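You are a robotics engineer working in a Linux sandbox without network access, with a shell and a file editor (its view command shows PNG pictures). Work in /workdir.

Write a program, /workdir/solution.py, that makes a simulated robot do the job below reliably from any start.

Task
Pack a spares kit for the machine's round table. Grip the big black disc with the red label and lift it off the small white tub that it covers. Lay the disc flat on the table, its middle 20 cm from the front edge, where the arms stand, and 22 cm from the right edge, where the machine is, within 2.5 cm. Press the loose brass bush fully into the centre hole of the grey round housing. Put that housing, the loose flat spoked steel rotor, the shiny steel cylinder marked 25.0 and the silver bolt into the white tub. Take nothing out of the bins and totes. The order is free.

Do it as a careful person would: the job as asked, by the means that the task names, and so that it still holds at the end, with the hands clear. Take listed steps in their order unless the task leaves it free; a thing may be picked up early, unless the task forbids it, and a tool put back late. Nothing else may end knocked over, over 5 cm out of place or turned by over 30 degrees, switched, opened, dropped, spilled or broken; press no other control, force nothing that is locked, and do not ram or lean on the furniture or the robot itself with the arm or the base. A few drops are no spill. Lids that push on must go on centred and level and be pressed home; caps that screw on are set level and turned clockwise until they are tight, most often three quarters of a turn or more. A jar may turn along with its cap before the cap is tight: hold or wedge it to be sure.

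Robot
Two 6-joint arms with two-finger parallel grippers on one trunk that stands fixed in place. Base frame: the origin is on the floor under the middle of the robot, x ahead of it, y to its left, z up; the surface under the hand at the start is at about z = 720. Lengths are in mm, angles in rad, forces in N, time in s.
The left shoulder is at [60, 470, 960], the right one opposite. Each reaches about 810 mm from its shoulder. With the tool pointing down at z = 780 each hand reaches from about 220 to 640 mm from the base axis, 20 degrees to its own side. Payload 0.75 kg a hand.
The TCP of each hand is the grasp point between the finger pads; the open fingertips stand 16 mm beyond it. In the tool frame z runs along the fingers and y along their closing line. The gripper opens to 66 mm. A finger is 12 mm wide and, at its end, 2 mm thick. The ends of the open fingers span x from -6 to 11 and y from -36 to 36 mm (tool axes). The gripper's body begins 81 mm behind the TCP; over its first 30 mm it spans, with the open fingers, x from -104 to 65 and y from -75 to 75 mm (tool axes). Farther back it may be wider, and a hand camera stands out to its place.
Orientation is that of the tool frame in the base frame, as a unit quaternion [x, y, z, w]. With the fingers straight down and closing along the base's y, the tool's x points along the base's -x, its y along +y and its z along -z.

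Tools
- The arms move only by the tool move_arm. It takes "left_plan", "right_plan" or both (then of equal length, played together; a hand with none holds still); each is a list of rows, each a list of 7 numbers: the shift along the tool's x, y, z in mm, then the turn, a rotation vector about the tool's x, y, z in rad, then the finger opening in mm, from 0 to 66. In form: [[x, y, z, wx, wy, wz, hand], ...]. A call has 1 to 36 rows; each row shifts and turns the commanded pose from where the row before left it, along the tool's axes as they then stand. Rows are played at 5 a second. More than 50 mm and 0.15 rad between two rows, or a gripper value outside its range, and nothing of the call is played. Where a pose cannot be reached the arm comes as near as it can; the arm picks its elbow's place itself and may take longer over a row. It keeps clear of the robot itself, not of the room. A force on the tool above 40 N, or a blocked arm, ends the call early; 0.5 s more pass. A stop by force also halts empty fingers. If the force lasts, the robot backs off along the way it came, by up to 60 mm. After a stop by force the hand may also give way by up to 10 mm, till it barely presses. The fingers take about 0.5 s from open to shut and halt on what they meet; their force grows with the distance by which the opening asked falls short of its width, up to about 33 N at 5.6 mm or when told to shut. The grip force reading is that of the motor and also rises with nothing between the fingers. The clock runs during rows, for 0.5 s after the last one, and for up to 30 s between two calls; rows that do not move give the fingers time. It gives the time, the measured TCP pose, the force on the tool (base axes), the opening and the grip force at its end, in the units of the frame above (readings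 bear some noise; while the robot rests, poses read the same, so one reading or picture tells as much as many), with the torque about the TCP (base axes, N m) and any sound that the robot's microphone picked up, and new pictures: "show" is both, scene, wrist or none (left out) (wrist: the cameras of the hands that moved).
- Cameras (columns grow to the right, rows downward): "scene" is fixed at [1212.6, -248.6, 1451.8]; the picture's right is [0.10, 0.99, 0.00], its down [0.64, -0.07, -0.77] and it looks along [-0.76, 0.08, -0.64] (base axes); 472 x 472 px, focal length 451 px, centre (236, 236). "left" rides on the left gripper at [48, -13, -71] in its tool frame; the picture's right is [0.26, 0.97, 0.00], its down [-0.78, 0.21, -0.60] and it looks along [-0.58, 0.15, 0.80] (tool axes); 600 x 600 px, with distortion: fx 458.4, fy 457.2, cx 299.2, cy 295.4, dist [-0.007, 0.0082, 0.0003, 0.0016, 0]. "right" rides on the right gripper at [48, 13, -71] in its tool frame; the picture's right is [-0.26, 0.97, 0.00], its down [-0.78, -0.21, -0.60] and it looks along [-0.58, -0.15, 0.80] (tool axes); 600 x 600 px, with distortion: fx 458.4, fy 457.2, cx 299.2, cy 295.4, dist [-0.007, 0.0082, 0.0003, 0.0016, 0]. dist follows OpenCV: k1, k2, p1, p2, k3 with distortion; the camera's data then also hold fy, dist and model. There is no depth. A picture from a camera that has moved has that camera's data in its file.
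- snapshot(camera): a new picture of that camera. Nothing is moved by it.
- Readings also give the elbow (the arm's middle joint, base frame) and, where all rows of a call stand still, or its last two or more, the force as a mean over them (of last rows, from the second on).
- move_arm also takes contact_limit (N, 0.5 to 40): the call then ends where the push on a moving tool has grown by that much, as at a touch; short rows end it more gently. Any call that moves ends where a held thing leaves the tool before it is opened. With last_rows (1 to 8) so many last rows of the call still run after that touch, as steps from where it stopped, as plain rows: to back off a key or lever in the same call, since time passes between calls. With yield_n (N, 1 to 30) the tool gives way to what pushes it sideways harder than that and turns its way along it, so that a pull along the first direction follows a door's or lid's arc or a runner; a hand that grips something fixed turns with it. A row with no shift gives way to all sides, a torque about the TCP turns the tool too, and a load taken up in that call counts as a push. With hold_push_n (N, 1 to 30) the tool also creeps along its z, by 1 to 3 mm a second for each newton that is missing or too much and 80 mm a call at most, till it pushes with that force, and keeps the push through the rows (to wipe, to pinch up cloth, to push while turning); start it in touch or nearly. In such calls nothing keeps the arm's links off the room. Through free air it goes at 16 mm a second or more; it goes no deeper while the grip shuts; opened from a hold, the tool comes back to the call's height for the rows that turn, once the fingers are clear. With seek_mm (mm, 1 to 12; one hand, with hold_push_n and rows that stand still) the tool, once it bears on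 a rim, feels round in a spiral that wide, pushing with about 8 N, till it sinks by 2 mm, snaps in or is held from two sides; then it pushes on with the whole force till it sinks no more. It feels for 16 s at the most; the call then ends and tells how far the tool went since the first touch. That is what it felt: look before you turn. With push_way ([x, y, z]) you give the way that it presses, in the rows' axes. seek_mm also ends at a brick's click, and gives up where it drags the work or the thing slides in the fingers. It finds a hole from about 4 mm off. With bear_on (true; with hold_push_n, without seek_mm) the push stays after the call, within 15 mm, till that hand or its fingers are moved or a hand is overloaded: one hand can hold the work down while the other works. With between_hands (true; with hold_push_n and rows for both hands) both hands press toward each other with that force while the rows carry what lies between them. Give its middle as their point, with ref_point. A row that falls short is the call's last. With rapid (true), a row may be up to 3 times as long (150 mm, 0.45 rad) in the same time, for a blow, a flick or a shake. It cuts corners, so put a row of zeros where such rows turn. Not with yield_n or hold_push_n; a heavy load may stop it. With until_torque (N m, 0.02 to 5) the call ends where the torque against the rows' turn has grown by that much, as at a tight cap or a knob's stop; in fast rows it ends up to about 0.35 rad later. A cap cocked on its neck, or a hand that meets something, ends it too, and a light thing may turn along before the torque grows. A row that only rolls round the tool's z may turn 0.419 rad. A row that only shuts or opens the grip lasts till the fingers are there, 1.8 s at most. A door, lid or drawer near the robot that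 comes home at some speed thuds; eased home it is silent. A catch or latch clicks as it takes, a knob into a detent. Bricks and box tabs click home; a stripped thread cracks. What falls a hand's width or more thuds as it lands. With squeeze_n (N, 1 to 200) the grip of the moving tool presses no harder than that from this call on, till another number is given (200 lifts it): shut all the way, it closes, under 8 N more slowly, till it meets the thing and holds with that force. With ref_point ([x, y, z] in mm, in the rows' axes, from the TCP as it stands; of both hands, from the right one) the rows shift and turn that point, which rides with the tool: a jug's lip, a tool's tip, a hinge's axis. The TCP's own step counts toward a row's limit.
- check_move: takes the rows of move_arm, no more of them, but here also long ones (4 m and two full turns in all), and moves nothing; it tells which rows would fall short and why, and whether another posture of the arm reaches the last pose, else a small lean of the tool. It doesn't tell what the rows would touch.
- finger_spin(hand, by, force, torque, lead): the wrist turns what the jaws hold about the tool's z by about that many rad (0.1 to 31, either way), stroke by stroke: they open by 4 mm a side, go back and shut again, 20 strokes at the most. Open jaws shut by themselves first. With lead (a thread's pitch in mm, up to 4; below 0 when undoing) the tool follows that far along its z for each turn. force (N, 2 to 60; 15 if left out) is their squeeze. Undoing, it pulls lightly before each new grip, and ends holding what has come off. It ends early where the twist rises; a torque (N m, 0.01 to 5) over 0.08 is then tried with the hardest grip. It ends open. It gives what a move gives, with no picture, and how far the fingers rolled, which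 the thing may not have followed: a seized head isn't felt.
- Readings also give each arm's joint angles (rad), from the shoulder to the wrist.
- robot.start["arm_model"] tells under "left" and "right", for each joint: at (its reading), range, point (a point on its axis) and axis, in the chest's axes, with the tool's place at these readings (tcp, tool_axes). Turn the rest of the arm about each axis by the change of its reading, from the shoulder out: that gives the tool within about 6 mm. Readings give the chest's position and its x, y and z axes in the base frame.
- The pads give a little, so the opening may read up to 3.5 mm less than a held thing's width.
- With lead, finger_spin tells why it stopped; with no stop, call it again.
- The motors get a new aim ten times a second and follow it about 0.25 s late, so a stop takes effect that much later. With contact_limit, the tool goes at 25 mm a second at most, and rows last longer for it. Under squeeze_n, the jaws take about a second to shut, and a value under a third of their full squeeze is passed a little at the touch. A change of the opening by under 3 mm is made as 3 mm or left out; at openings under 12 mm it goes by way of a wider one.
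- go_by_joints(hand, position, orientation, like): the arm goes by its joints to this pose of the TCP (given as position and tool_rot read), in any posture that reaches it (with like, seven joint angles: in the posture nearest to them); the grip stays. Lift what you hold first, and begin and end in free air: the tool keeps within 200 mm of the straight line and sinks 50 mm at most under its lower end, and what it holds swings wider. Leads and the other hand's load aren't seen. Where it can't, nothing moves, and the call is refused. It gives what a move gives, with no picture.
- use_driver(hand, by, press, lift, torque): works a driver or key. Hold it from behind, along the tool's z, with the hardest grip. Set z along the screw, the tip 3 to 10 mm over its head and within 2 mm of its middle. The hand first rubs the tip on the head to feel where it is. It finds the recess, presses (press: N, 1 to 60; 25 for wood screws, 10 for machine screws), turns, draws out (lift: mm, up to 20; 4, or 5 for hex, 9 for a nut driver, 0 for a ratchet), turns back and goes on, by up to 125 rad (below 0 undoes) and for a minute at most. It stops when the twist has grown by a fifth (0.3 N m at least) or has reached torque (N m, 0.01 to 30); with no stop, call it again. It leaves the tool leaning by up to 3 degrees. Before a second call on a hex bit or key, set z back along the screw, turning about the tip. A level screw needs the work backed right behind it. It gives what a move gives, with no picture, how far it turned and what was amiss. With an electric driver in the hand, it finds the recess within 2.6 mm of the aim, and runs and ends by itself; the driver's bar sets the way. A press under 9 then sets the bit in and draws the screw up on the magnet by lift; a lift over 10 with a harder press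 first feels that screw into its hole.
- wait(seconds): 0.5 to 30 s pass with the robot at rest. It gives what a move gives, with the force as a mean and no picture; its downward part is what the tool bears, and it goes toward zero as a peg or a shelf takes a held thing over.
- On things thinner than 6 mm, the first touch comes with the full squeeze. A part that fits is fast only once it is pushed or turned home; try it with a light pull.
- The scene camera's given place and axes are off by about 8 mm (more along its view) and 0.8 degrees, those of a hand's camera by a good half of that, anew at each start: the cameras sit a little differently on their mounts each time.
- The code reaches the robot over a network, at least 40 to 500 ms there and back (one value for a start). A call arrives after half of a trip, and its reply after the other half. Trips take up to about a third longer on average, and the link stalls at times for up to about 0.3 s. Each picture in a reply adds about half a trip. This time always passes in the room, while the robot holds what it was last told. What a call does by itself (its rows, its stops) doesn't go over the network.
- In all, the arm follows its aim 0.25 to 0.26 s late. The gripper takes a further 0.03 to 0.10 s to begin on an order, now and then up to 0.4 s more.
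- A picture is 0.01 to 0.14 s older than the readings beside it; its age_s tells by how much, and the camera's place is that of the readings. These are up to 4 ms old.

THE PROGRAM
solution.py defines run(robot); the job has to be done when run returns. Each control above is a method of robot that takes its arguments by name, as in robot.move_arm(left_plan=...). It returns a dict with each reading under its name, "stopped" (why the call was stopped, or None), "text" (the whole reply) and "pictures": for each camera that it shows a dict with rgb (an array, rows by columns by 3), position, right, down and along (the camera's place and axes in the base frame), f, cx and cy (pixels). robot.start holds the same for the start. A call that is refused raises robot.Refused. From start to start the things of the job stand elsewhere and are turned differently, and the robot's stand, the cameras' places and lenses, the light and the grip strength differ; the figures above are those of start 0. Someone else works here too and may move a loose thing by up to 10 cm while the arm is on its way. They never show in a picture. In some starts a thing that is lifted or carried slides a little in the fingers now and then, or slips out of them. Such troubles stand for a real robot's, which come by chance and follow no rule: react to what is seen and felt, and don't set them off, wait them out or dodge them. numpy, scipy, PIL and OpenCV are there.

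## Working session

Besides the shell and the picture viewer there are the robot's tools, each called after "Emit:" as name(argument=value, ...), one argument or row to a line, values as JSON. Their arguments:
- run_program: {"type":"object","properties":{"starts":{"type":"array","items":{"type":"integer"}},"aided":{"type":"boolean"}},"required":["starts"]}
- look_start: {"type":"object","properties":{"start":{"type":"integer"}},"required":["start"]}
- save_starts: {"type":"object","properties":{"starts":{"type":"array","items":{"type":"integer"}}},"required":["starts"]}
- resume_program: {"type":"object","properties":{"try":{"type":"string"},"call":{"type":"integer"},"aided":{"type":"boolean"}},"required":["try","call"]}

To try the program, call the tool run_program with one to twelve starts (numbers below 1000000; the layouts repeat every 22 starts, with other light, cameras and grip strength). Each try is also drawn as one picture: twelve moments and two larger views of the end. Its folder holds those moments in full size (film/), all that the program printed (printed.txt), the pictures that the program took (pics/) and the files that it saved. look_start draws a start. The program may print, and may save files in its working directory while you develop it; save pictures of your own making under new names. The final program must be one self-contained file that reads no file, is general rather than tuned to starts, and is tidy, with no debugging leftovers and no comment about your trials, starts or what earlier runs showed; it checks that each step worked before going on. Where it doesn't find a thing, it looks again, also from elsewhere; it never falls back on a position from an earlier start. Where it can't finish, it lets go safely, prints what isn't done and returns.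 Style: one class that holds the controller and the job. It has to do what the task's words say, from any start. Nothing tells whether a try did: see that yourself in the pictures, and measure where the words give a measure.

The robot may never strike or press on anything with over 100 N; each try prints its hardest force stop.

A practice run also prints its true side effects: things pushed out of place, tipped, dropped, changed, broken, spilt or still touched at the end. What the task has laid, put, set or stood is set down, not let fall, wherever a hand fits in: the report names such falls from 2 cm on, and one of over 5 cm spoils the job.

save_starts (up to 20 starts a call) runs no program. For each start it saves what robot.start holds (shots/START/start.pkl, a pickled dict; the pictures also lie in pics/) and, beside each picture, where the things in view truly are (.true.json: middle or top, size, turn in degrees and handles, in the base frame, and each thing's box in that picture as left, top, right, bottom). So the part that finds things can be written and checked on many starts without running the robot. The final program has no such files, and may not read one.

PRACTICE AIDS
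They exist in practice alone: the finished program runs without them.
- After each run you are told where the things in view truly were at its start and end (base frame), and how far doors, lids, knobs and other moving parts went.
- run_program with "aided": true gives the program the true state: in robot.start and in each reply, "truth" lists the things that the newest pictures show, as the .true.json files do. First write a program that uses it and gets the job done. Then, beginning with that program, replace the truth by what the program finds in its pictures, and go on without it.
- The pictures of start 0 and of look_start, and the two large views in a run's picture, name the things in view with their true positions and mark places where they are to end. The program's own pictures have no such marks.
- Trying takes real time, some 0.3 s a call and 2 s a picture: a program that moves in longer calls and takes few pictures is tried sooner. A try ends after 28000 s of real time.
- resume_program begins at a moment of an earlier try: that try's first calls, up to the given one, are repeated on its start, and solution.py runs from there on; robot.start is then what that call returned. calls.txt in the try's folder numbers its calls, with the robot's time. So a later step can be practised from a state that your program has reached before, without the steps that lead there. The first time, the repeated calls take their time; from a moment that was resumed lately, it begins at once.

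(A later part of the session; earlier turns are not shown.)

Emit:
run_program(
  starts=[2],
  aided=true,
)

```text
start 2: the program crashed; ended at 171 s after 86 calls; force stops 0; side effects: none; picture: runs/017_start2/film.png
truly, at the start (base frame, mm): disc middle [522.0, 0.0, 773.0], turned -90.0 degrees; stores table top [320.0, -50.0, 720.0], turned -90.0 degrees; tall housing middle [324.0, 77.0, 735.0], turned -18.0 degrees; rotor middle [323.0, 299.0, 726.0], turned 15.0 degrees; weighing tub middle [522.0, 0.0, 750.0], turned -90.0 degrees; setting master middle [495.0, 266.0, 732.0], turned 134.0 degrees; bolt middle [402.0, 32.0, 729.0], turned -117.0 degrees; brass bush middle [412.0, 160.0, 726.0], turned -90.0 degrees; rotor middle [718.0, -90.0, 730.0], turned -65.0 degrees; parts scale tare button middle [376.0, 425.0, 739.0], slid to -0.0 (shut 0.0, open 2.0); bin middle [750.0, -90.0, 800.0], turned -90.0 degrees; rotor middle [718.0, -150.0, 730.0], turned -40.0 degrees
truly, at the end (base frame, mm): disc middle [522.0, 0.0, 773.0], turned -90.0 degrees; stores table top [320.0, -50.0, 720.0], turned -90.0 degrees; tall housing middle [324.0, 77.0, 735.0], turned -18.0 degrees; rotor middle [323.0, 299.0, 726.0], turned 15.0 degrees; weighing tub middle [522.0, 0.0, 750.0], turned -90.0 degrees; setting master middle [495.0, 266.0, 732.0], turned 134.0 degrees; bolt middle [402.0, 32.0, 729.0], turned -117.0 degrees; brass bush middle [412.0, 160.0, 726.0], turned -90.0 degrees; parts scale tare button middle [376.0, 425.0, 739.0], slid to -0.0 (shut 0.0, open 2.0); parts scale middle [462.0, 480.0, 729.0], turned -90.0 degrees; brass bush middle [745.0, 175.0, 743.0], turned -40.0 degrees; finished housing middle [745.0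, 175.0, 737.0], turned -40.0 degrees; tote middle [785.0, 175.0, 815.0], turned -90.0 degrees; brass bush middle [745.0, 105.0, 743.0], turned 10.0 degrees; finished housing middle [745.0, 105.0, 737.0], turned 10.0 degrees; hand brush middle [720.0, 600.0, 759.0], turned -85.0 degrees
truly, parts that move: parts scale tare button slides from 0 (shut) to 2 (open) mm: -0 at the start, -0 to -0 on the way, -0 at the end
Traceback (most recent call last):
  File "solution.py", line 5, in run
    try: go(J)
         ~~^^^
  File "solution.py", line 27, in go
    J.take('cylinder',lambda arm,lean: Record(cost=0) if arm is a else None)
    ~~~~~~^^^^^^^^^^^^^^^^^^^^^^^^^^^^^^^^^^^^^^^^^^^^^^^^^^^^^^^^^^^^^^^^^^
  File "/workdir/tmp/all.py", line 1222, in take
    raise Setback(f"the {kind} doesn't keep its place")
lib.Setback: the cylinder doesn't keep its place
```

```bash
cd /workdir; cat runs/017*/out.txt | cut -c1-200 | tail -n +14
```

```text
[22] edges namespace(point=array([ 129.8, -197.6,  720. ]), normal=array([-1.,  0.,  0.])) namespace(point=array([ 276.5, -502.8,  720. ]), normal=array([-0., -1.,  0.])) goal [ 329.3 -283.5  720. ] b
[23]   mv l t 76.6 to [333. 178. 845.] err [-0.5  0.   0.1] D 409 F [3.8, -3.6, -1.7] gap 66.0  
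[27] RAMP lever 406 D 411 None ['-39/-1/-8', '-40/-9/-8', '-36/-22/-7', '-38/-29/-6']
[28]   mv l t 85.1 to [401. 104. 845.] err [-0.3 -0.6 -1.6] D 507 F [5.9, -7.5, 0.0] gap 66.0  
[33] RAMP lever 506 D 509 None ['-39/-1/-6', '-49/-0/-9', '-48/-10/-8', '-45/-22/-6', '-47/-29/-7']
[34]   mv l t 93.9 to [435.  68. 845.] err [-0.3  0.4 -1. ] D 556 F [5.9, -5.2, -1.7] gap 66.0  
[40] RAMP lever 557 D 557 None ['-40/-0/-3', '-48/-1/-4', '-55/-3/-8', '-56/-11/-8', '-55/-21/-7', '-54/-31/-9']
[41]   mv l t 104.0 to [469.  31. 845.] err [-1.   0.6 -0.6] D 554 F [-6.0, 7.7, -4.2] gap 66.0  
[47] RAMP lever 607 D 555 None ['-41/1/-4', '-50/1/-6', '-52/-6/-8', '-54/-13/-6', '-55/-21/-5', '-49/-36/-3']
[48]   mv l t 114.0 to [503.  -5. 845.] err [ 0.9  0.3 -0.9] D 554 F [-1.6, 1.6, -3.4] gap 66.0  
[55] RAMP lever 658 D 556 None ['-40/-0/-4', '-48/-1/-4', '-55/-3/-5', '-61/-6/-8', '-58/-18/-8', '-60/-25/-7', '-60/-34/-8']
[56]   mv l t 125.0 to [531. -35. 845.] err [-0.9 -0.2 -2.4] D 558 F [-3.8, 4.8, -3.5] gap 66.0  
[62] RAMP lever 696 D 560 None ['-39/-1/-3', '-48/-1/-3', '-56/-2/-8', '-58/-9/-8', '-55/-21/-6', '-57/-28/-7']
[62] grip cylinder left lean 0.0 yaw -24.79 cost 0.0
[63]   mv l t 136.8 to [509. 263. 837.] err [ 0.3 -0.4  1.2] D 501 F [-6.0, 2.3, -2.4] gap 66.0  
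[64]   see cylinder [504.9 264.1 719.4] yaw 0 fit 0.90 view 1.00 truth ([495.0, 266.0, 732.0], 720.0, 134.0, 0)
[65]   mv l t 139.6 to [509. 262. 774.] err [-0.1  1.   0.4] D 494 F [-5.7, 2.4, -2.5] gap 66.0  
[66]   see cylinder NONE truth ([495.0, 266.0, 732.0], 720.0, 134.0, 0)
[67]   mv l t 143.1 to [445. 260. 936.] err [ 0.9  0.1 -0. ] D 500 F [10.1, -5.3, 2.7] gap 66.0  
[68]   see cylinder [506.  264.3 718.6] yaw 0 fit 1.00 view 1.00 truth ([495.0, 266.0, 732.0], 720.0, 134.0, 0)
[68] grip cylinder left lean 0.0 yaw -24.8 cost 0.0
[69]   mv l t 146.2 to [509. 263. 837.] err [0.7 0.1 0.3] D 501 F [-0.3, 0.0, -2.4] gap 66.0  
[70]   see cylinder [505.9 263.7 719.8] yaw 0 fit 0.92 view 1.00 truth ([495.0, 266.0, 732.0], 720.0, 134.0, 0)
[71]   mv l t 149.0 to [509. 262. 774.] err [ 0.8 -0.5  0.5] D 496 F [1.3, -0.8, -2.9] gap 66.0  
[72]   see cylinder NONE truth ([495.0, 266.0, 732.0], 720.0, 134.0, 0)
[73]   mv l t 152.5 to [446. 260. 936.] err [-1.1  0.5 -0.6] D 499 F [-7.1, 4.9, -4.3] gap 66.0  
[74]   see cylinder [506.6 264.1 719.1] yaw 0 fit 1.00 view 1.00 truth ([495.0, 266.0, 732.0], 720.0, 134.0, 0)
[74] grip cylinder left lean 0.0 yaw -24.78 cost 0.0
[75]   mv l t 155.6 to [509. 263. 837.] err [1.9 0.  1.1] D 502 F [10.8, -3.2, -0.5] gap 66.0  
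[76]   see cylinder [505.9 263.6 719.9] yaw 0 fit 0.90 view 1.00 truth ([495.0, 266.0, 732.0], 720.0, 134.0, 0)
[77]   mv l t 158.4 to [509. 262. 774.] err [-1.   0.1 -0.9] D 495 F [-5.5, 3.4, -2.3] gap 66.0  
[78]   see cylinder NONE truth ([495.0, 266.0, 732.0], 720.0, 134.0, 0)
[79]   mv l t 161.9 to [446. 260. 936.] err [-0.5 -0.4 -1.4] D 500 F [6.5, -4.4, 0.4] gap 66.0  
[80]   see cylinder [506.2 263.9 718.8] yaw 0 fit 1.00 view 1.00 truth ([495.0, 266.0, 732.0], 720.0, 134.0, 0)
[80] grip cylinder left lean 0.0 yaw -24.82 cost 0.0
[81]   mv l t 164.9 to [509. 263. 837.] err [ 1.4 -0.8  0.6] D 501 F [7.7, -3.2, -0.6] gap 66.0  
[82]   see cylinder [506.  263.9 719.7] yaw 0 fit 0.88 view 1.00 truth ([495.0, 266.0, 732.0], 720.0, 134.0, 0)
[83]   mv l t 167.7 to [509. 262. 774.] err [-0.2  0.   0.7] D 495 F [1.4, -1.1, -2.4] gap 66.0  
[84]   see cylinder NONE truth ([495.0, 266.0, 732.0], 720.0, 134.0, 0)
[85]   mv l t 171.2 to [446. 260. 936.] err [-1.   1.3 -0.9] D 499 F [1.8, 0.0, -1.4] gap 66.0  
[86]   see cylinder [506.1 264.3 718.6] yaw 0 fit 1.00 view 1.00 truth ([495.0, 266.0, 732.0], 720.0, 134.0, 0)
```

```bash
cd /workdir; wc -l src/*.py dev/*.py; cat src/a_geometry.py src/b_vision.py
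```

```text
  157 src/a_geometry.py
  267 src/b_vision.py
   89 src/c_classify.py
  114 src/d_room.py
  201 src/e_control.py
  212 src/f_seeing.py
  112 src/g_planning.py
  244 src/h_job.py
   36 dev/ba.py
   79 dev/ex.py
   56 dev/fing.py
   32 dev/kin.py
   48 dev/lib.py
   25 dev/off.py
   15 dev/plot.py
   44 dev/truecam.py
   46 dev/vis.py
   38 dev/vtest.py
   35 dev/vtest2.py
 1850 total
"""Packs a spares kit: uncovers the tub, presses the bush into the housing and fills the tub.

The arms are soft and their readings are off by degrees, so everything is measured with the
hand cameras. The fingers' outline tells where a camera sits on its hand, the round parts on
the table tell the errors of the joints, and each grip is aimed anew from close by.
Lengths are in mm and angles in rad, in the base frame.
"""
from itertools import product
from types import SimpleNamespace as Record

import cv2
import numpy as np
from scipy.spatial.transform import Rotation

HANDS = ("left", "right")
JOINTS = [0, 1, 3, 4, 5, 6]
UP = np.array([0.0, 0.0, 1.0])
TABLE = 720.0
OPEN = 66.0

# A finger in the tool frame: the middle of its end, half its width and its thickness there,
# and by how much its near, far, inner and outer sides flare per mm behind the end.
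TIP = np.array([3.3, 0.0, 17.0])
TIP_HALF, TIP_THICK = 5.0, 1.55
FLARE_NEAR, FLARE_FAR, FLARE_IN, FLARE_OUT = 0.206, 0.349, 0.093, 0.424


# ---------------------------------------------------------------- geometry

def turn(vector):
    return cv2.Rodrigues(np.asarray(vector, float))[0]


def turn_vector(matrix):
    return Rotation.from_matrix(matrix).as_rotvec()


def nearest_rotation(axes):
    return Rotation.from_matrix(np.array(axes).T).as_matrix()


def skew(v):
    return np.array([[0, -v[2], v[1]], [v[2], 0, -v[0]], [-v[1], v[0], 0]])


def heading(angle):
    """Level unit vector(s) at this angle from the x axis."""
    return np.stack([np.cos(angle), np.sin(angle), np.zeros_like(angle)], -1)


def bearing(vector):
    return float(np.arctan2(vector[1], vector[0]))


def wrap(angle, period=2 * np.pi):
    return (angle + period / 2) % period - period / 2


def span(a, b):
    """Level distance between two points."""
    return float(np.hypot(a[0] - b[0], a[1] - b[1]))


def at_height(point, height):
    return np.array([point[0], point[1], TABLE + height])


def tool_down(yaw, lean=0.0, roll=0.0):
    """Fingers down and the camera facing yaw, the tips swung ahead by lean and to the left by roll."""
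    return turn(yaw * UP) @ turn([roll, 0, 0]) @ turn([0, -lean, 0]) @ np.diag([-1.0, 1.0, -1.0])


def tool_yaw(rot):
    return bearing(np.cross(rot[:, 1], UP))


def forward(arm, q):
    """Position and axes of the tool at these joint angles, and the Jacobian."""
    rot, shift, axes, points = np.eye(3), np.zeros(3), [], []
    for axis, point, angle in zip(arm.axes, arm.points, q - arm.q_model):
        axes.append(rot @ axis)
        points.append(rot @ point + shift)
        step = turn(axis * angle)
        shift, rot = shift + rot @ (point - step @ point), rot @ step
    p = rot @ arm.p_model + shift
    axes = np.array(axes)
    return p, rot @ arm.rot_model, np.vstack([np.cross(axes, p - np.array(points)).T, axes.T])


def inverse(arm, p, rot, q):
    """Joint angles near q that give this tool pose, or None."""
    weight = np.array([1, 1, 1, 200, 200, 200.0])
    for _ in range(40):
        p_now, rot_now, jac = forward(arm, q)
        error = np.r_[p - p_now, turn_vector(rot @ rot_now.T)] * weight
        if np.abs(error).max() < 0.01:
            return q
        jac = jac * weight[:, None]
        step = jac.T @ np.linalg.solve(jac @ jac.T + 4 * np.eye(6), error)
        q = q + step * min(1.0, 0.3 / np.abs(step).max())
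    return None


def true_pose(arm, q):
    """Where the tool truly is when the joints read q, and the Jacobian."""
    p, rot, jac = forward(arm, q + arm.errors[:6])
    return p + arm.errors[6:9], rot, jac


def true_joints(arm, p, rot, q):
    """The joint readings near q at which the tool truly has this pose, or None."""
    q = inverse(arm, p - arm.errors[6:9], rot, q + arm.errors[:6])
    if q is not None:
        q = q - arm.errors[:6]
        if np.all((q > arm.limits[0] + 0.05) & (q < arm.limits[1] - 0.05)) and q[2] > 0.55:
            return q
    return None


def camera_pose(arm, q):
    """A hand camera's true place and axes. Its tilt is about the fingertips, which fix its place."""
    p, rot, _ = true_pose(arm, q)
    tilt = turn(arm.errors[9:])
    return p + rot @ (TIP + tilt @ (arm.camera_p - TIP)), rot @ tilt @ arm.camera_rot


def sight_of(arm, q, point):
    """A point in a camera's frame, and how that changes with the arm's errors and the point's x and y."""
    p, rot, jac = true_pose(arm, q)
    eye, eye_rot = camera_pose(arm, q)
    motion = np.c_[jac[:3] - skew(point - p) @ jac[3:], np.eye(3), -skew(point - p - rot @ TIP) @ rot]
    return (point - eye) @ eye_rot, -eye_rot.T @ motion, eye_rot[:2].T


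def read_pose(reply, hand):
    return np.array(reply[hand + "_position"]), Rotation.from_quat(reply[hand + "_tool_rot"]).as_matrix()


def project(view, points):
    c = (points - view.p) @ view.rot
    depth = np.maximum(c[..., 2], 1.0)
    x, y = c[..., 0] / depth, c[..., 1] / depth
    k1, k2, p1, p2 = view.dist[:4]
    r2 = np.minimum(x * x + y * y, 2.0)
    k = 1 + k1 * r2 + k2 * r2 * r2
    return np.stack([x * k + 2 * p1 * x * y + p2 * (r2 + 2 * x * x),
                     y * k + p1 * (r2 + 2 * y * y) + 2 * p2 * x * y], -1) * view.f + view.centre


def sample(image, uv):
    """Bilinear values of an image at points, zero outside it."""
    flat = uv.reshape(-1, 2).astype(np.float32)
    grid = np.resize(flat, (len(flat) // 512 + 1, 512, 2))
    values = cv2.remap(image, grid[..., 0], grid[..., 1], cv2.INTER_LINEAR)
    return values.reshape(-1, *image.shape[2:])[:len(flat)].reshape(uv.shape[:-1] + image.shape[2:])


# ---------------------------------------------------------------- outlines

# Round things: the height of the face that is matched, the outer radius, and the circles that
# show as (radius, height, side); side 1 is the half toward the camera, -1 the other, 0 all.
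SHAPES = {
    "disc": Record(top=46.0, radius=90.0, circles=[(90, 45.5, -1), (90, 45.5, 1), (90, 0, 1)]),
    "housing": Record(top=20.0, radius=24.0,
                      circles=[(24, 19.6, -1), (24, 19.6, 1), (24, 0.3, 1), (6, 20, 0)]),
    "bush": Record(top=12.5, radius=10.5, circles=[(10.5, 12.2, -1), (10.5, 7.2, 1), (3.2, 12.6, 0)]),
    "cylinder": Record(top=25.0, radius=24.0, circles=[(23.9, 24.8, -1), (23.9, 24.8, 1)]),
    "rotor": Record(top=9.5, radius=27.0, circles=[(26.8, 9.2, -1), (21.8, 9.5, 0), (9.6, 12, -1)]),
    "bolt": Record(top=7.0, radius=30.0, circles=None),
    "tub": Record(top=60.0, radius=72.0, circles=None),
}


def segment(start, end, count):
    """Points along a line, and its direction at each."""
    start, end = np.array(start, float), np.array(end, float)
    way = (end - start) / np.linalg.norm(end - start)
    return start + np.linspace(0.08, 0.92, count)[:, None] * (end - start), np.tile(way, (count, 1))


def joined(parts):
    return np.vstack([p for p, _ in parts]), np.vstack([t for _, t in parts])


def round_outline(circles, eye):
    parts = []
    for radius, height, side in circles:
        out = heading(np.linspace(0, 2 * np.pi, int(24 + 1.5 * radius), endpoint=False))
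        points = radius * out + height * UP
        sight = eye - points
        facing = (out * sight).sum(1) / np.linalg.norm(sight, axis=1)
        shown = facing > 0.05 if side > 0 else facing < 0.05 if side < 0 else np.isfinite(facing)
        parts.append((points[shown], np.cross(UP, out[shown])))
    return joined(parts)


def tub_outline():
    parts = []
    for angle in np.arange(4) * np.pi / 2:
        out, along = heading(angle), heading(angle + np.pi / 2)
        for half in (58.7, 52.8):
            middle = half * out + 60 * UP
            parts.append(segment(middle - 48 * along, middle + 48 * along, 16))
    return joined(parts)


def outline(kind, base, yaw, eye):
    """Points and tangents of a thing's edges as seen from eye; base is the middle of its foot."""
    rot = turn(yaw * UP)
    eye = (eye - base) @ rot
    points, tangents = tub_outline() if kind == "tub" else round_outline(SHAPES[kind].circles, eye)
    return points @ rot.T + base, tangents @ rot.T


def finger_corners(gap, side, back):
    """Corners of a finger's section so far behind its end: near and far inner, far and near outer."""
    near, far = TIP[0] + TIP_HALF + FLARE_NEAR * back, TIP[0] - TIP_HALF - FLARE_FAR * back
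    inner, outer = gap / 2 + FLARE_IN * back, gap / 2 + TIP_THICK + FLARE_OUT * back
    return np.array([[x, side * y, TIP[2] - back]
                     for x, y in ((near, inner), (far, inner), (far, outer), (near, outer))])


def finger_outline(gap):
    parts = []
    for side in (-1, 1):
        end, root = finger_corners(gap, side, 0), finger_corners(gap, side, 30)
        for a, b in ((end[0], end[1]), (end[1], root[1]), (root[3], end[3])):
            parts.append(segment(*(a, b)[::-side], 10))
    return joined(parts)


# ---------------------------------------------------------------- edges

def image_normals(view, points, tangents):
    uv = project(view, points)
    along = project(view, points + 0.05 * tangents) - uv
    along /= np.linalg.norm(along, axis=1, keepdims=True) + 1e-9
    return uv, np.c_[along[:, 1], -along[:, 0]]


def find_edges(view, uv, normals, reach):
    """How far along each normal the nearest strong edge lies, and whether there is one."""
    steps = np.arange(-np.ceil(reach) - 3, np.ceil(reach) + 3.1, 0.5)
    profile = sample(view.smooth, uv[:, None] + steps[None, :, None] * normals[:, None])
    slope = np.linalg.norm(profile[:, 2:] - profile[:, :-2], axis=2)
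    steps = steps[1:-1]
    peak = (slope[:, 1:-1] >= slope[:, :-2]) & (slope[:, 1:-1] >= slope[:, 2:])
    off = steps[1:-1] / reach
    merit = np.sqrt(slope[:, 1:-1]) * peak * np.exp(-0.5 * off ** 2) * (np.abs(off) < 1.3)
    row, best = np.arange(len(uv)), merit.argmax(1) + 1
    a, b, c = slope[row, best - 1], slope[row, best], slope[row, best + 1]
    offset = steps[best] + 0.25 * np.clip((a - c) / np.minimum(a - 2 * b + c, -1e-9), -2, 2)
    edge, tangents = uv + offset[:, None] * normals, normals[:, ::-1] * [-1, 1]
    aslant = np.linalg.norm(sample(view.smooth, edge + tangents) - sample(view.smooth, edge - tangents), axis=1) / 2
    beside = np.minimum(slope[row, np.maximum(best - 5, 0)], slope[row, np.minimum(best + 5, len(steps) - 1)])
    return offset, (merit.max(1) > 0) & (b - beside > 1.2 * view.grain) & (aslant < 0.7 * b)


def fit_edges(view, model, x, steps, prior, reaches, usable):
    """Moves the parameters x until the model's outline lies on the picture's edges.

    model(x) gives points and tangents, and prior is the weight that holds x where it began.
    Returns x, its covariance, and the shares of the outline that are in view and that fit.
    """
    start = x
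    for reach in reaches:
        points, tangents = model(x, None)
        uv, normals = image_normals(view, points, tangents)
        offset, found = find_edges(view, uv, normals, reach)
        in_view = usable(uv, normals)
        jac = np.stack([((project(view, model(x + d, x)[0]) - uv) * normals).sum(1) / d.sum()
                        for d in np.diag(steps)], 1)
        change = np.zeros(len(x))
        for scale in (reach, reach / 2, reach / 4, reach / 4):
            miss = offset - jac @ change
            weight = (found & in_view) / (1 + (miss / max(scale, 0.6)) ** 2) ** 2
            normal = jac.T @ (jac * weight[:, None]) + prior
            change = np.linalg.solve(normal, jac.T @ (weight * offset) + prior @ (start - x))
        x = x + change
    fits = found & in_view & (np.abs(offset - jac @ change) < max(1.2, reaches[-1] / 2))
    return x, np.linalg.inv(normal), in_view.mean(), fits.sum() / max(in_view.sum(), 1)


def fit_mount(view, gap):
    """Where a camera sits in the tool frame, by the fingers' outline: a shift, or None.

    The view is given in the tool frame, at the camera's nominal place.
    """
    points, tangents = finger_outline(gap)
    normals = image_normals(view, points, tangents)[1]
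    grid = np.mgrid[-14:14.1:0.8, -14:14.1:0.8, -14:14.1:2].reshape(3, -1).T @ view.rot.T
    uv = project(view, points[::2] - grid[:, None])
    outside, inside = (sample(view.grey, uv + s * normals[::2]) for s in (4, -4))
    shift = grid[np.clip(np.log((outside + 0.05) / (inside + 0.05)), -0.7, 0.7).mean(1).argmax()]
    shift, _, in_view, fit = fit_edges(
        view, lambda x, _: (points - x, tangents), shift, [0.1] * 3, np.eye(3) / 100, (6, 3, 2),
        lambda uv, n: (sample(view.grey, uv + 5 * n) > 0.45) & (sample(view.grey, uv - 5 * n) < 0.45))
    return Record(shift=shift, merit=in_view * fit)


def refine(view, kind, base, yaw, slack, height_slack):
    """Fits a thing's outline to the picture from a guess that may be off by slack."""
    def model(x, seen_as):
        eye = view.p if seen_as is None else x[:3] + turn((x[3] - seen_as[3]) * UP) @ (view.p - seen_as[:3])
        return outline(kind, x[:3], x[3], eye)

    top = base + SHAPES[kind].top * UP
    scale = view.f[0] / max((top - view.p) @ view.rot[:, 2], 40.0)
    last = max(1.5, 0.6 * scale)
    reaches = np.geomspace(max(slack * scale, last), last, 4)
    prior = np.diag([1e-4, 1e-4, 4 / height_slack ** 2, 1.0 if SHAPES[kind].circles is None else 1e6])
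    x, cov, in_view, fit = fit_edges(view, model, np.r_[base, yaw], [0.1, 0.1, 0.1, 0.002], prior,
                                     reaches, lambda uv, n: sample(view.free, uv) > 0.9)
    return Record(kind=kind, base=x[:3], yaw=x[3], cov=cov[:3, :3], in_view=in_view, fit=fit, scale=scale)


# ---------------------------------------------------------------- finding things

def make_view(picture):
    """A picture prepared for matching, its colours scaled so that the table is about 1."""
    rgb = picture["rgb"].astype(np.float32)
    few = rgb[::4, ::4].reshape(-1, 3)
    bright = few[few.sum(1) >= np.percentile(few.sum(1), 70)]
    colour = rgb / np.maximum(np.median(bright, axis=0), 30)
    smooth = cv2.GaussianBlur(np.sqrt(colour + 0.05), (0, 0), 0.9)
    grey = cv2.GaussianBlur(colour.mean(2), (0, 0), 0.9)
    slope = np.linalg.norm(smooth[::4, 1::4] - smooth[::4, :-1:4], axis=2)
    return Record(colour=colour, smooth=smooth, grey=grey,
                  grain=max(float(np.median(slope[grey[::4, :-1:4] > 0.6])), 0.002) + 0.001,
                  f=np.array([picture["f"], picture.get("fy", picture["f"])]),
                  centre=np.array([picture["cx"], picture["cy"]]), dist=picture.get("dist", np.zeros(5)))


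def unhidden(view, bodies):
    """1 where none of these convex bodies, each given by its corners, hides the picture."""
    free = np.ones(view.grey.shape, np.uint8)
    for corners in bodies:
        cv2.fillConvexPoly(free, cv2.convexHull(project(view, corners).round().astype(np.int32)), 0)
    return cv2.erode(free, np.ones((9, 9), np.uint8), borderValue=0).astype(np.float32)


def plan_view(view, middle, reach, height, step):
    """The picture laid onto a level plane: rows run along x and columns along y."""
    ticks = np.arange(-reach, reach + step / 2, step)
    points = np.stack(np.broadcast_arrays(middle[0] + ticks[:, None], middle[1] + ticks, middle[2] + height), -1)
    sight = points - view.p
    uv = project(view, points).astype(np.float32)
    scale = view.f[0] / np.linalg.norm(sight, axis=2)
    steep = (-sight[..., 2] * scale / view.f[0] > 0.4) & (sight @ view.rot[:, 2] > 20)
    blur = 0.5 * step * view.f[0] / max(view.p[2] - middle[2] - height, 60)
    smooth = cv2.GaussianBlur(view.smooth, (0, 0), blur) if blur > 0.8 else view.smooth
    return Record(points=points, step=step, pixels=scale * step,
                  image=cv2.remap(smooth, uv, None, cv2.INTER_LINEAR, borderMode=cv2.BORDER_REPLICATE),
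                  free=cv2.remap(view.free, uv, None, cv2.INTER_LINEAR) * steep)


def edge_field(plan, grain):
    """Direction of the edges as cos and sin of twice their angle, and their strength, at most 1."""
    gx, gy = (cv2.Sobel(plan.image, -1, *d) / 8 for d in ((0, 1), (1, 0)))
    strength = (gx * gx + gy * gy).sum(2)
    norm = plan.free / (strength + (3 * grain * np.minimum(plan.pixels, 1.5)) ** 2)
    fields = (gx * gx - gy * gy).sum(2), 2 * (gx * gy).sum(2), strength
    return [(f * norm).astype(np.float32) for f in fields]


def outline_response(fields, points, tangents, step):
    """At each place of a plan view, how well the edges there follow this outline."""
    half = int(np.abs(points[:, :2]).max() / step) + 4
    rows, cols = (points[:, :2] / step + half).round().astype(int).T
    angle = 2 * np.arctan2(tangents[:, 0], -tangents[:, 1])
    response = 0
    for field, value in zip(fields, (np.cos(angle), np.sin(angle))):
        kernel = np.zeros((2 * half + 1,) * 2, np.float32)
        np.add.at(kernel, (rows, cols), value / len(points))
        response = response + cv2.filter2D(field, -1, cv2.GaussianBlur(kernel, (0, 0), 0.7),
                                           borderType=cv2.BORDER_CONSTANT)
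    return response


def candidates(view, kind, middle, reach, sizes):
    """The places within reach of middle where the edges look most like this thing from above."""
    shape = SHAPES[kind]
    step = 3.0 if kind == "disc" else 1.5 if kind == "tub" or reach > 200 and kind != "bush" else 1.0
    plan = plan_view(view, middle, reach + shape.radius, shape.top, step)
    fields = edge_field(plan, view.grain)
    if shape.circles:
        rings = {(r, shape.top, 0) for r, height, _ in shape.circles if abs(height - shape.top) < 3}
        tries = [(s, 0.0, round_outline([(r * s, h, 0) for r, h, _ in rings], 1e4 * UP)) for s in sizes]
    else:
        tries = [(1.0, yaw, outline(kind, np.zeros(3), yaw, 1e4 * UP))
                 for yaw in np.arange(0, np.pi / 2, np.pi / 36)]
    responses = np.array([outline_response(fields, *lines, step) for _, _, lines in tries])
    best = responses.max(0) * (np.linalg.norm(plan.points[..., :2] - middle[:2], axis=2) <= reach)
    found = []
    for _ in range(5):
        row, col = np.unravel_index(best.argmax(), best.shape)
        if best[row, col] < 0.15:
            break
        yaw = tries[responses[:, row, col].argmax()][1]
        found += [(view.p + (plan.points[row, col] - view.p) / size - shape.top * UP, yaw) for size in sizes]
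        cv2.circle(best, (int(col), int(row)), int(0.6 * shape.radius / step), 0, -1)
    return found


def ring_colours(view, base, height, radii):
    """Colours on level rings round a point, where they are in view."""
    points = base + height * UP + np.array(radii)[:, None, None] * heading(np.linspace(0, 2 * np.pi, 36))
    uv = project(view, points.reshape(-1, 3))
    colours = sample(view.colour, uv)[sample(view.free, uv) > 0.9]
    return colours if len(colours) else np.full((1, 3), np.nan)


def yellowness(colours):
    return (np.minimum(colours[..., 0], colours[..., 1]) - colours[..., 2]) / (colours.sum(-1) + 0.1)


def blueness(colours):
    return (colours[..., 2] - colours[..., 1]) / (colours.sum(-1) + 0.1)


def redness(colours):
    return (colours[..., 0] - colours[..., 1:].max(-1)) / (colours.sum(-1) + 0.1)
```

```bash
cd /workdir; cat src/c_classify.py src/d_room.py
```

```text
def looks_right(view, seen):
    """Whether a fitted outline has the colours of the thing that was looked for."""
    shape = SHAPES[seen.kind]
    if seen.in_view < 0.6 or seen.fit < 0.55:
        return False

    def rings(*radii, height=shape.top):
        return ring_colours(view, seen.base, height, radii)

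    def level(colours):
        return np.median(colours.mean(1))

    if seen.kind == "tub":
        return True
    if not np.percentile(rings(shape.radius + 16, shape.radius + 22, height=0).mean(1), 65) > 0.55:
        return False
    if seen.kind == "disc":
        return level(rings(30, 50, 75)) < 0.5 and np.mean(redness(rings(66, 74, 82)) > 0.2) > 0.01
    if seen.kind == "bush":
        face, hole = rings(6, 8), rings(0.5, 1.5, 2.5)
        glares = level(face) > 1.0 and np.median(yellowness(hole)) > 0.03
        return (glares or np.median(yellowness(face)) > 0.05) and level(hole) < 0.75 * level(face)
    hub = np.median(blueness(rings(6, 7.5, height=12 if seen.kind == "rotor" else shape.top)))
    if seen.kind == "rotor":
        return hub > 0.035 > np.median(blueness(rings(16, 24)))
    if seen.kind == "housing":
        return (0.3 < level(rings(14, 16, 18, 22)) < 0.88 and np.percentile(blueness(rings(8, 10, 12)), 85) < 0.035
                and level(rings(1, 2.5)) < 0.55 * level(rings(8, 10)))
    label = rings(*range(2, 14)).mean(1)
    return (level(rings(1, 3, 5)) > 0.5 and abs(hub) < 0.025
            and 0.12 < np.percentile(label, 3) < 0.8 * np.percentile(label, 80))


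def bolt_zones(along, across):
    """The shank, the head's wings, the table at both sides and beyond both ends, from above."""
    x, y = along, np.abs(across)
    wide = np.where(x < -16, 9, 5)
    return ((np.abs(x) < 28) & (y < 4.5), (np.abs(x + 25.5) < 3.5) & (y > 5) & (y < 9),
            (np.abs(x) < 33) & (y > wide + 5) & (y < wide + 11), (np.abs(np.abs(x) - 39) < 4) & (y < 9))


def find_bolt(view, middle, reach):
    """The bolt shows as a patch of fine detail of its shape on the smooth table."""
    step = 1.5 if reach > 100 else 1.0
    plan = plan_view(view, middle, reach + 45, SHAPES["bolt"].top, step)
    grey = plan.image.mean(2)
    detail = np.abs(grey - cv2.GaussianBlur(grey, (0, 0), 2.0 / step))
    busy = np.clip(cv2.GaussianBlur(detail, (0, 0), 1.0 / step) / 0.012 - 0.4, 0, 1)
    free = plan.free.astype(np.float32)
    busy = busy * free + 0.25 * (1 - free)
    dx, dy = np.mgrid[-45:45.1:step, -45:45.1:step]
    yaws = np.arange(0, 2 * np.pi, np.pi / 18)

    def zones(yaw, shift=(0, 0)):
        c, s = np.cos(yaw), np.sin(yaw)
        x, y = dx - shift[0], dy - shift[1]
        return bolt_zones(c * x + s * y, c * y - s * x)

    def kernel(*place):
        return sum(w * z / z.sum() for w, z in zip((0.75, 0.25, -0.8, -0.6), zones(*place))).astype(np.float32)

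    scores = np.array([cv2.filter2D(busy, -1, kernel(yaw)) for yaw in yaws])
    best = scores.max(0) * (np.linalg.norm(plan.points[..., :2] - middle[:2], axis=2) <= reach) * (grey > 0.5)
    row, col = np.unravel_index(best.argmax(), best.shape)
    if best[row, col] < 0.7:
        return None
    patch = cv2.getRectSubPix(busy, dx.shape, (float(col), float(row)))
    yaw = yaws[scores[:, row, col].argmax()]
    tries = [(yaw + d, shift) for d in np.linspace(-0.12, 0.12, 7) for shift in np.mgrid[-3:4, -3:4].reshape(2, -1).T]
    merits = np.array([(patch * kernel(*place)).sum() for place in tries])
    weights = np.exp((merits - merits.max()) / 0.02)
    yaw, shift = (np.average([place[i] for place in tries], 0, weights) for i in (0, 1))
    return Record(kind="bolt", base=np.r_[plan.points[row, col, :2] + shift, middle[2]], yaw=yaw, cov=None,
                  fit=float(merits.max()), in_view=1.0, scale=plan.pixels[row, col] / step)


def detect(view, kind, middle, reach, rough=False):
    """The best match for a thing on the table within reach of middle, or None."""
    if kind == "bolt":
        return find_bolt(view, middle, reach)
    best = None
    for base, yaw in candidates(view, kind, middle, reach, (0.9, 0.95, 1.0, 1.05, 1.1) if rough else (1.0,)):
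        seen = refine(view, kind, base, yaw, 6 if kind == "disc" else 2.5, 20)
        seen.doubt = 0.04 if rough else 0.004
        if looks_right(view, seen) and (best is None or seen.fit > best.fit + 0.02):
            best = seen
    return best




# ---------------------------------------------------------------- the table

def median_shown(values, shown, axis):
    return np.ma.median(np.ma.masked_array(values, ~shown), axis)


def table_edge(view, inside, outward, width):
    """The edge that is met going outward from a place on the table: a point and a normal, or None.

    Shade before an edge goes on darkening up to it, so the edge is where the darkening ends.
    """
    steps = np.arange(0, 600, 2.0)
    points = (inside + steps[:, None, None] * heading(outward)
              + np.arange(-width, width, 4.0)[:, None] * heading(outward + np.pi / 2))
    uv = project(view, points)
    level, shown = sample(view.smooth, uv).mean(2), sample(view.free, uv) > 0.9
    drop, shown = level[:-3] - level[3:], shown[:-3] & shown[3:]
    shown &= shown.sum(1, keepdims=True) >= 15
    darkening, change = (median_shown(d, shown, 1).filled(0) for d in (drop, np.abs(drop)))
    first = int(np.argmax(change > 0.07))
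    if first < 8 or median_shown(level[first - 8:first], shown[first - 8:first], None) < 0.75:
        return None
    end = first + int(np.argmax(darkening[first:] < 0.008))
    distance = steps[end - 7 + change[end - 7:end + 4].argmax()] + 3

    def line(x, _):
        middle, along = inside + x[0] * heading(x[1]), width * heading(x[1] + np.pi / 2)
        return segment(middle - along, middle + along, 80)

    x, _, in_view, fit = fit_edges(view, line, np.array([distance, outward]), [0.1, 0.002], np.diag([1e-4, 100]),
                                   (6, 4, 2), lambda uv, n: sample(view.free, uv) > 0.9)
    if in_view * width < 30 or fit < 0.4:
        return None
    return Record(point=inside + x[0] * heading(x[1]), normal=heading(x[1]))


def table_levels(views):
    """Places on the table, and the brightest and the usual level that the views show at each."""
    points = np.stack([*np.mgrid[200:950:5.0, -500:600:5.0], np.full((150, 220), TABLE)], -1)
    levels, shown = [], []
    for view in views:
        sight, uv = points - view.p, project(view, points)
        levels.append(sample(view.grey, uv))
        shown.append((sample(view.free, uv) > 0.9) & (sight @ view.rot[:, 2] > 50)
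                     & (-sight[..., 2] > 0.45 * np.linalg.norm(sight, axis=2)))
    levels, shown = np.array(levels), np.array(shown)
    return points, np.ma.masked_array(levels, ~shown).max(0).filled(1), median_shown(levels, shown, 0).filled(1)


# ---------------------------------------------------------------- room to move

# The gripper's body in the tool frame: its rail, the box on its far side, its camera and the wrist.
BODY = np.array([[x, y, z] for xs, ys, zs in (
    ((-32, 0, 32), range(-75, 76, 25), (-81,)), ((-104, -80, -55), (-25, 0, 25), (-81, -135)),
    ((40, 65), (-30, 0, 30), (-60,)), ((-45, 45), (-45, 45), (-150, -200))) for x in xs for y in ys for z in zs])
# What is in the way is given as upright columns: rows of x, y, radius and height above the table.
FAR = 1e5
PLATFORM = [188 - FAR, 0, FAR, 165]
BIN_HEIGHT, CLUTTER_HEIGHT = 195.0, 20.0
PIN_CIRCLE, SEAT = 20.0, 13.0


def hand_points(gap):
    return np.vstack([BODY] + [finger_corners(gap, side, back)
                               for side in (-1, 1) for back in (0, 7, 15, 25, 40, 60, 80)])


def columns_of(thing):
    if thing.kind == "tub":
        parts = [(x, y, 15, 60) for x in np.linspace(-45, 45, 5) for y in np.linspace(-45, 45, 5)]
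    elif thing.kind == "bolt":
        parts = [(-24, 0, 10, 18)] + [(x, 0, 6, 13) for x in range(-16, 25, 8)]
    elif thing.kind == "disc":
        parts = [(0, 0, 90, 46), (0, 0, 12, 56)]
    elif thing.kind == "housing":
        parts = [(0, 0, 24, 20), (-PIN_CIRCLE, 0, 3, 30), (PIN_CIRCLE, 0, 3, 30)]
    else:
        parts = [(0, 0, SHAPES[thing.kind].radius, SHAPES[thing.kind].top + 1)]
    parts = np.array(parts, float)
    return np.c_[parts[:, :2] @ turn(thing.yaw * UP)[:2, :2].T + thing.base[:2], parts[:, 2],
                 parts[:, 3] + thing.level - TABLE]


def corners_of(thing):
    """Points round a thing, at its foot and at its top."""
    ring = heading(np.linspace(0, 2 * np.pi, 16, endpoint=False))
    return np.vstack([np.array([x, y, z]) + radius * ring for x, y, radius, height in columns_of(thing)
                      for z in (thing.level, TABLE + height)])


def beside(points, columns):
    """Level distance from each point to each column."""
    return np.linalg.norm(points[:, None, :2] - columns[:, :2], axis=2) - columns[:, 2]


def clearance(points, columns):
    aside, above = beside(points, columns), points[:, 2:] - TABLE - columns[:, 3]
    return np.where((aside > 0) & (above > 0), np.hypot(aside, above), np.maximum(aside, above)).min(initial=FAR)


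def between(p_from, rot_from, p, rot, share):
    """The pose at a share of the way between two, turning about the upright without passing behind."""
    spin = (tool_yaw(rot) - tool_yaw(rot_from)) * UP
    swing = turn_vector(rot_from.T @ turn(-spin) @ rot)
    return p_from + share * (p - p_from), turn(share * spin) @ rot_from @ turn(share * swing)


def strain(arm, wrist):
    """How hard it is for the arm to have its wrist at these points: near full stretch it sticks."""
    stretch = np.linalg.norm(wrist - arm.shoulder, axis=-1)
    cost = (np.maximum(stretch - 520, 0) / 25) ** 2 + (np.maximum(260 - stretch, 0) / 30) ** 2
    return np.where(stretch < 572, cost, np.inf)
```

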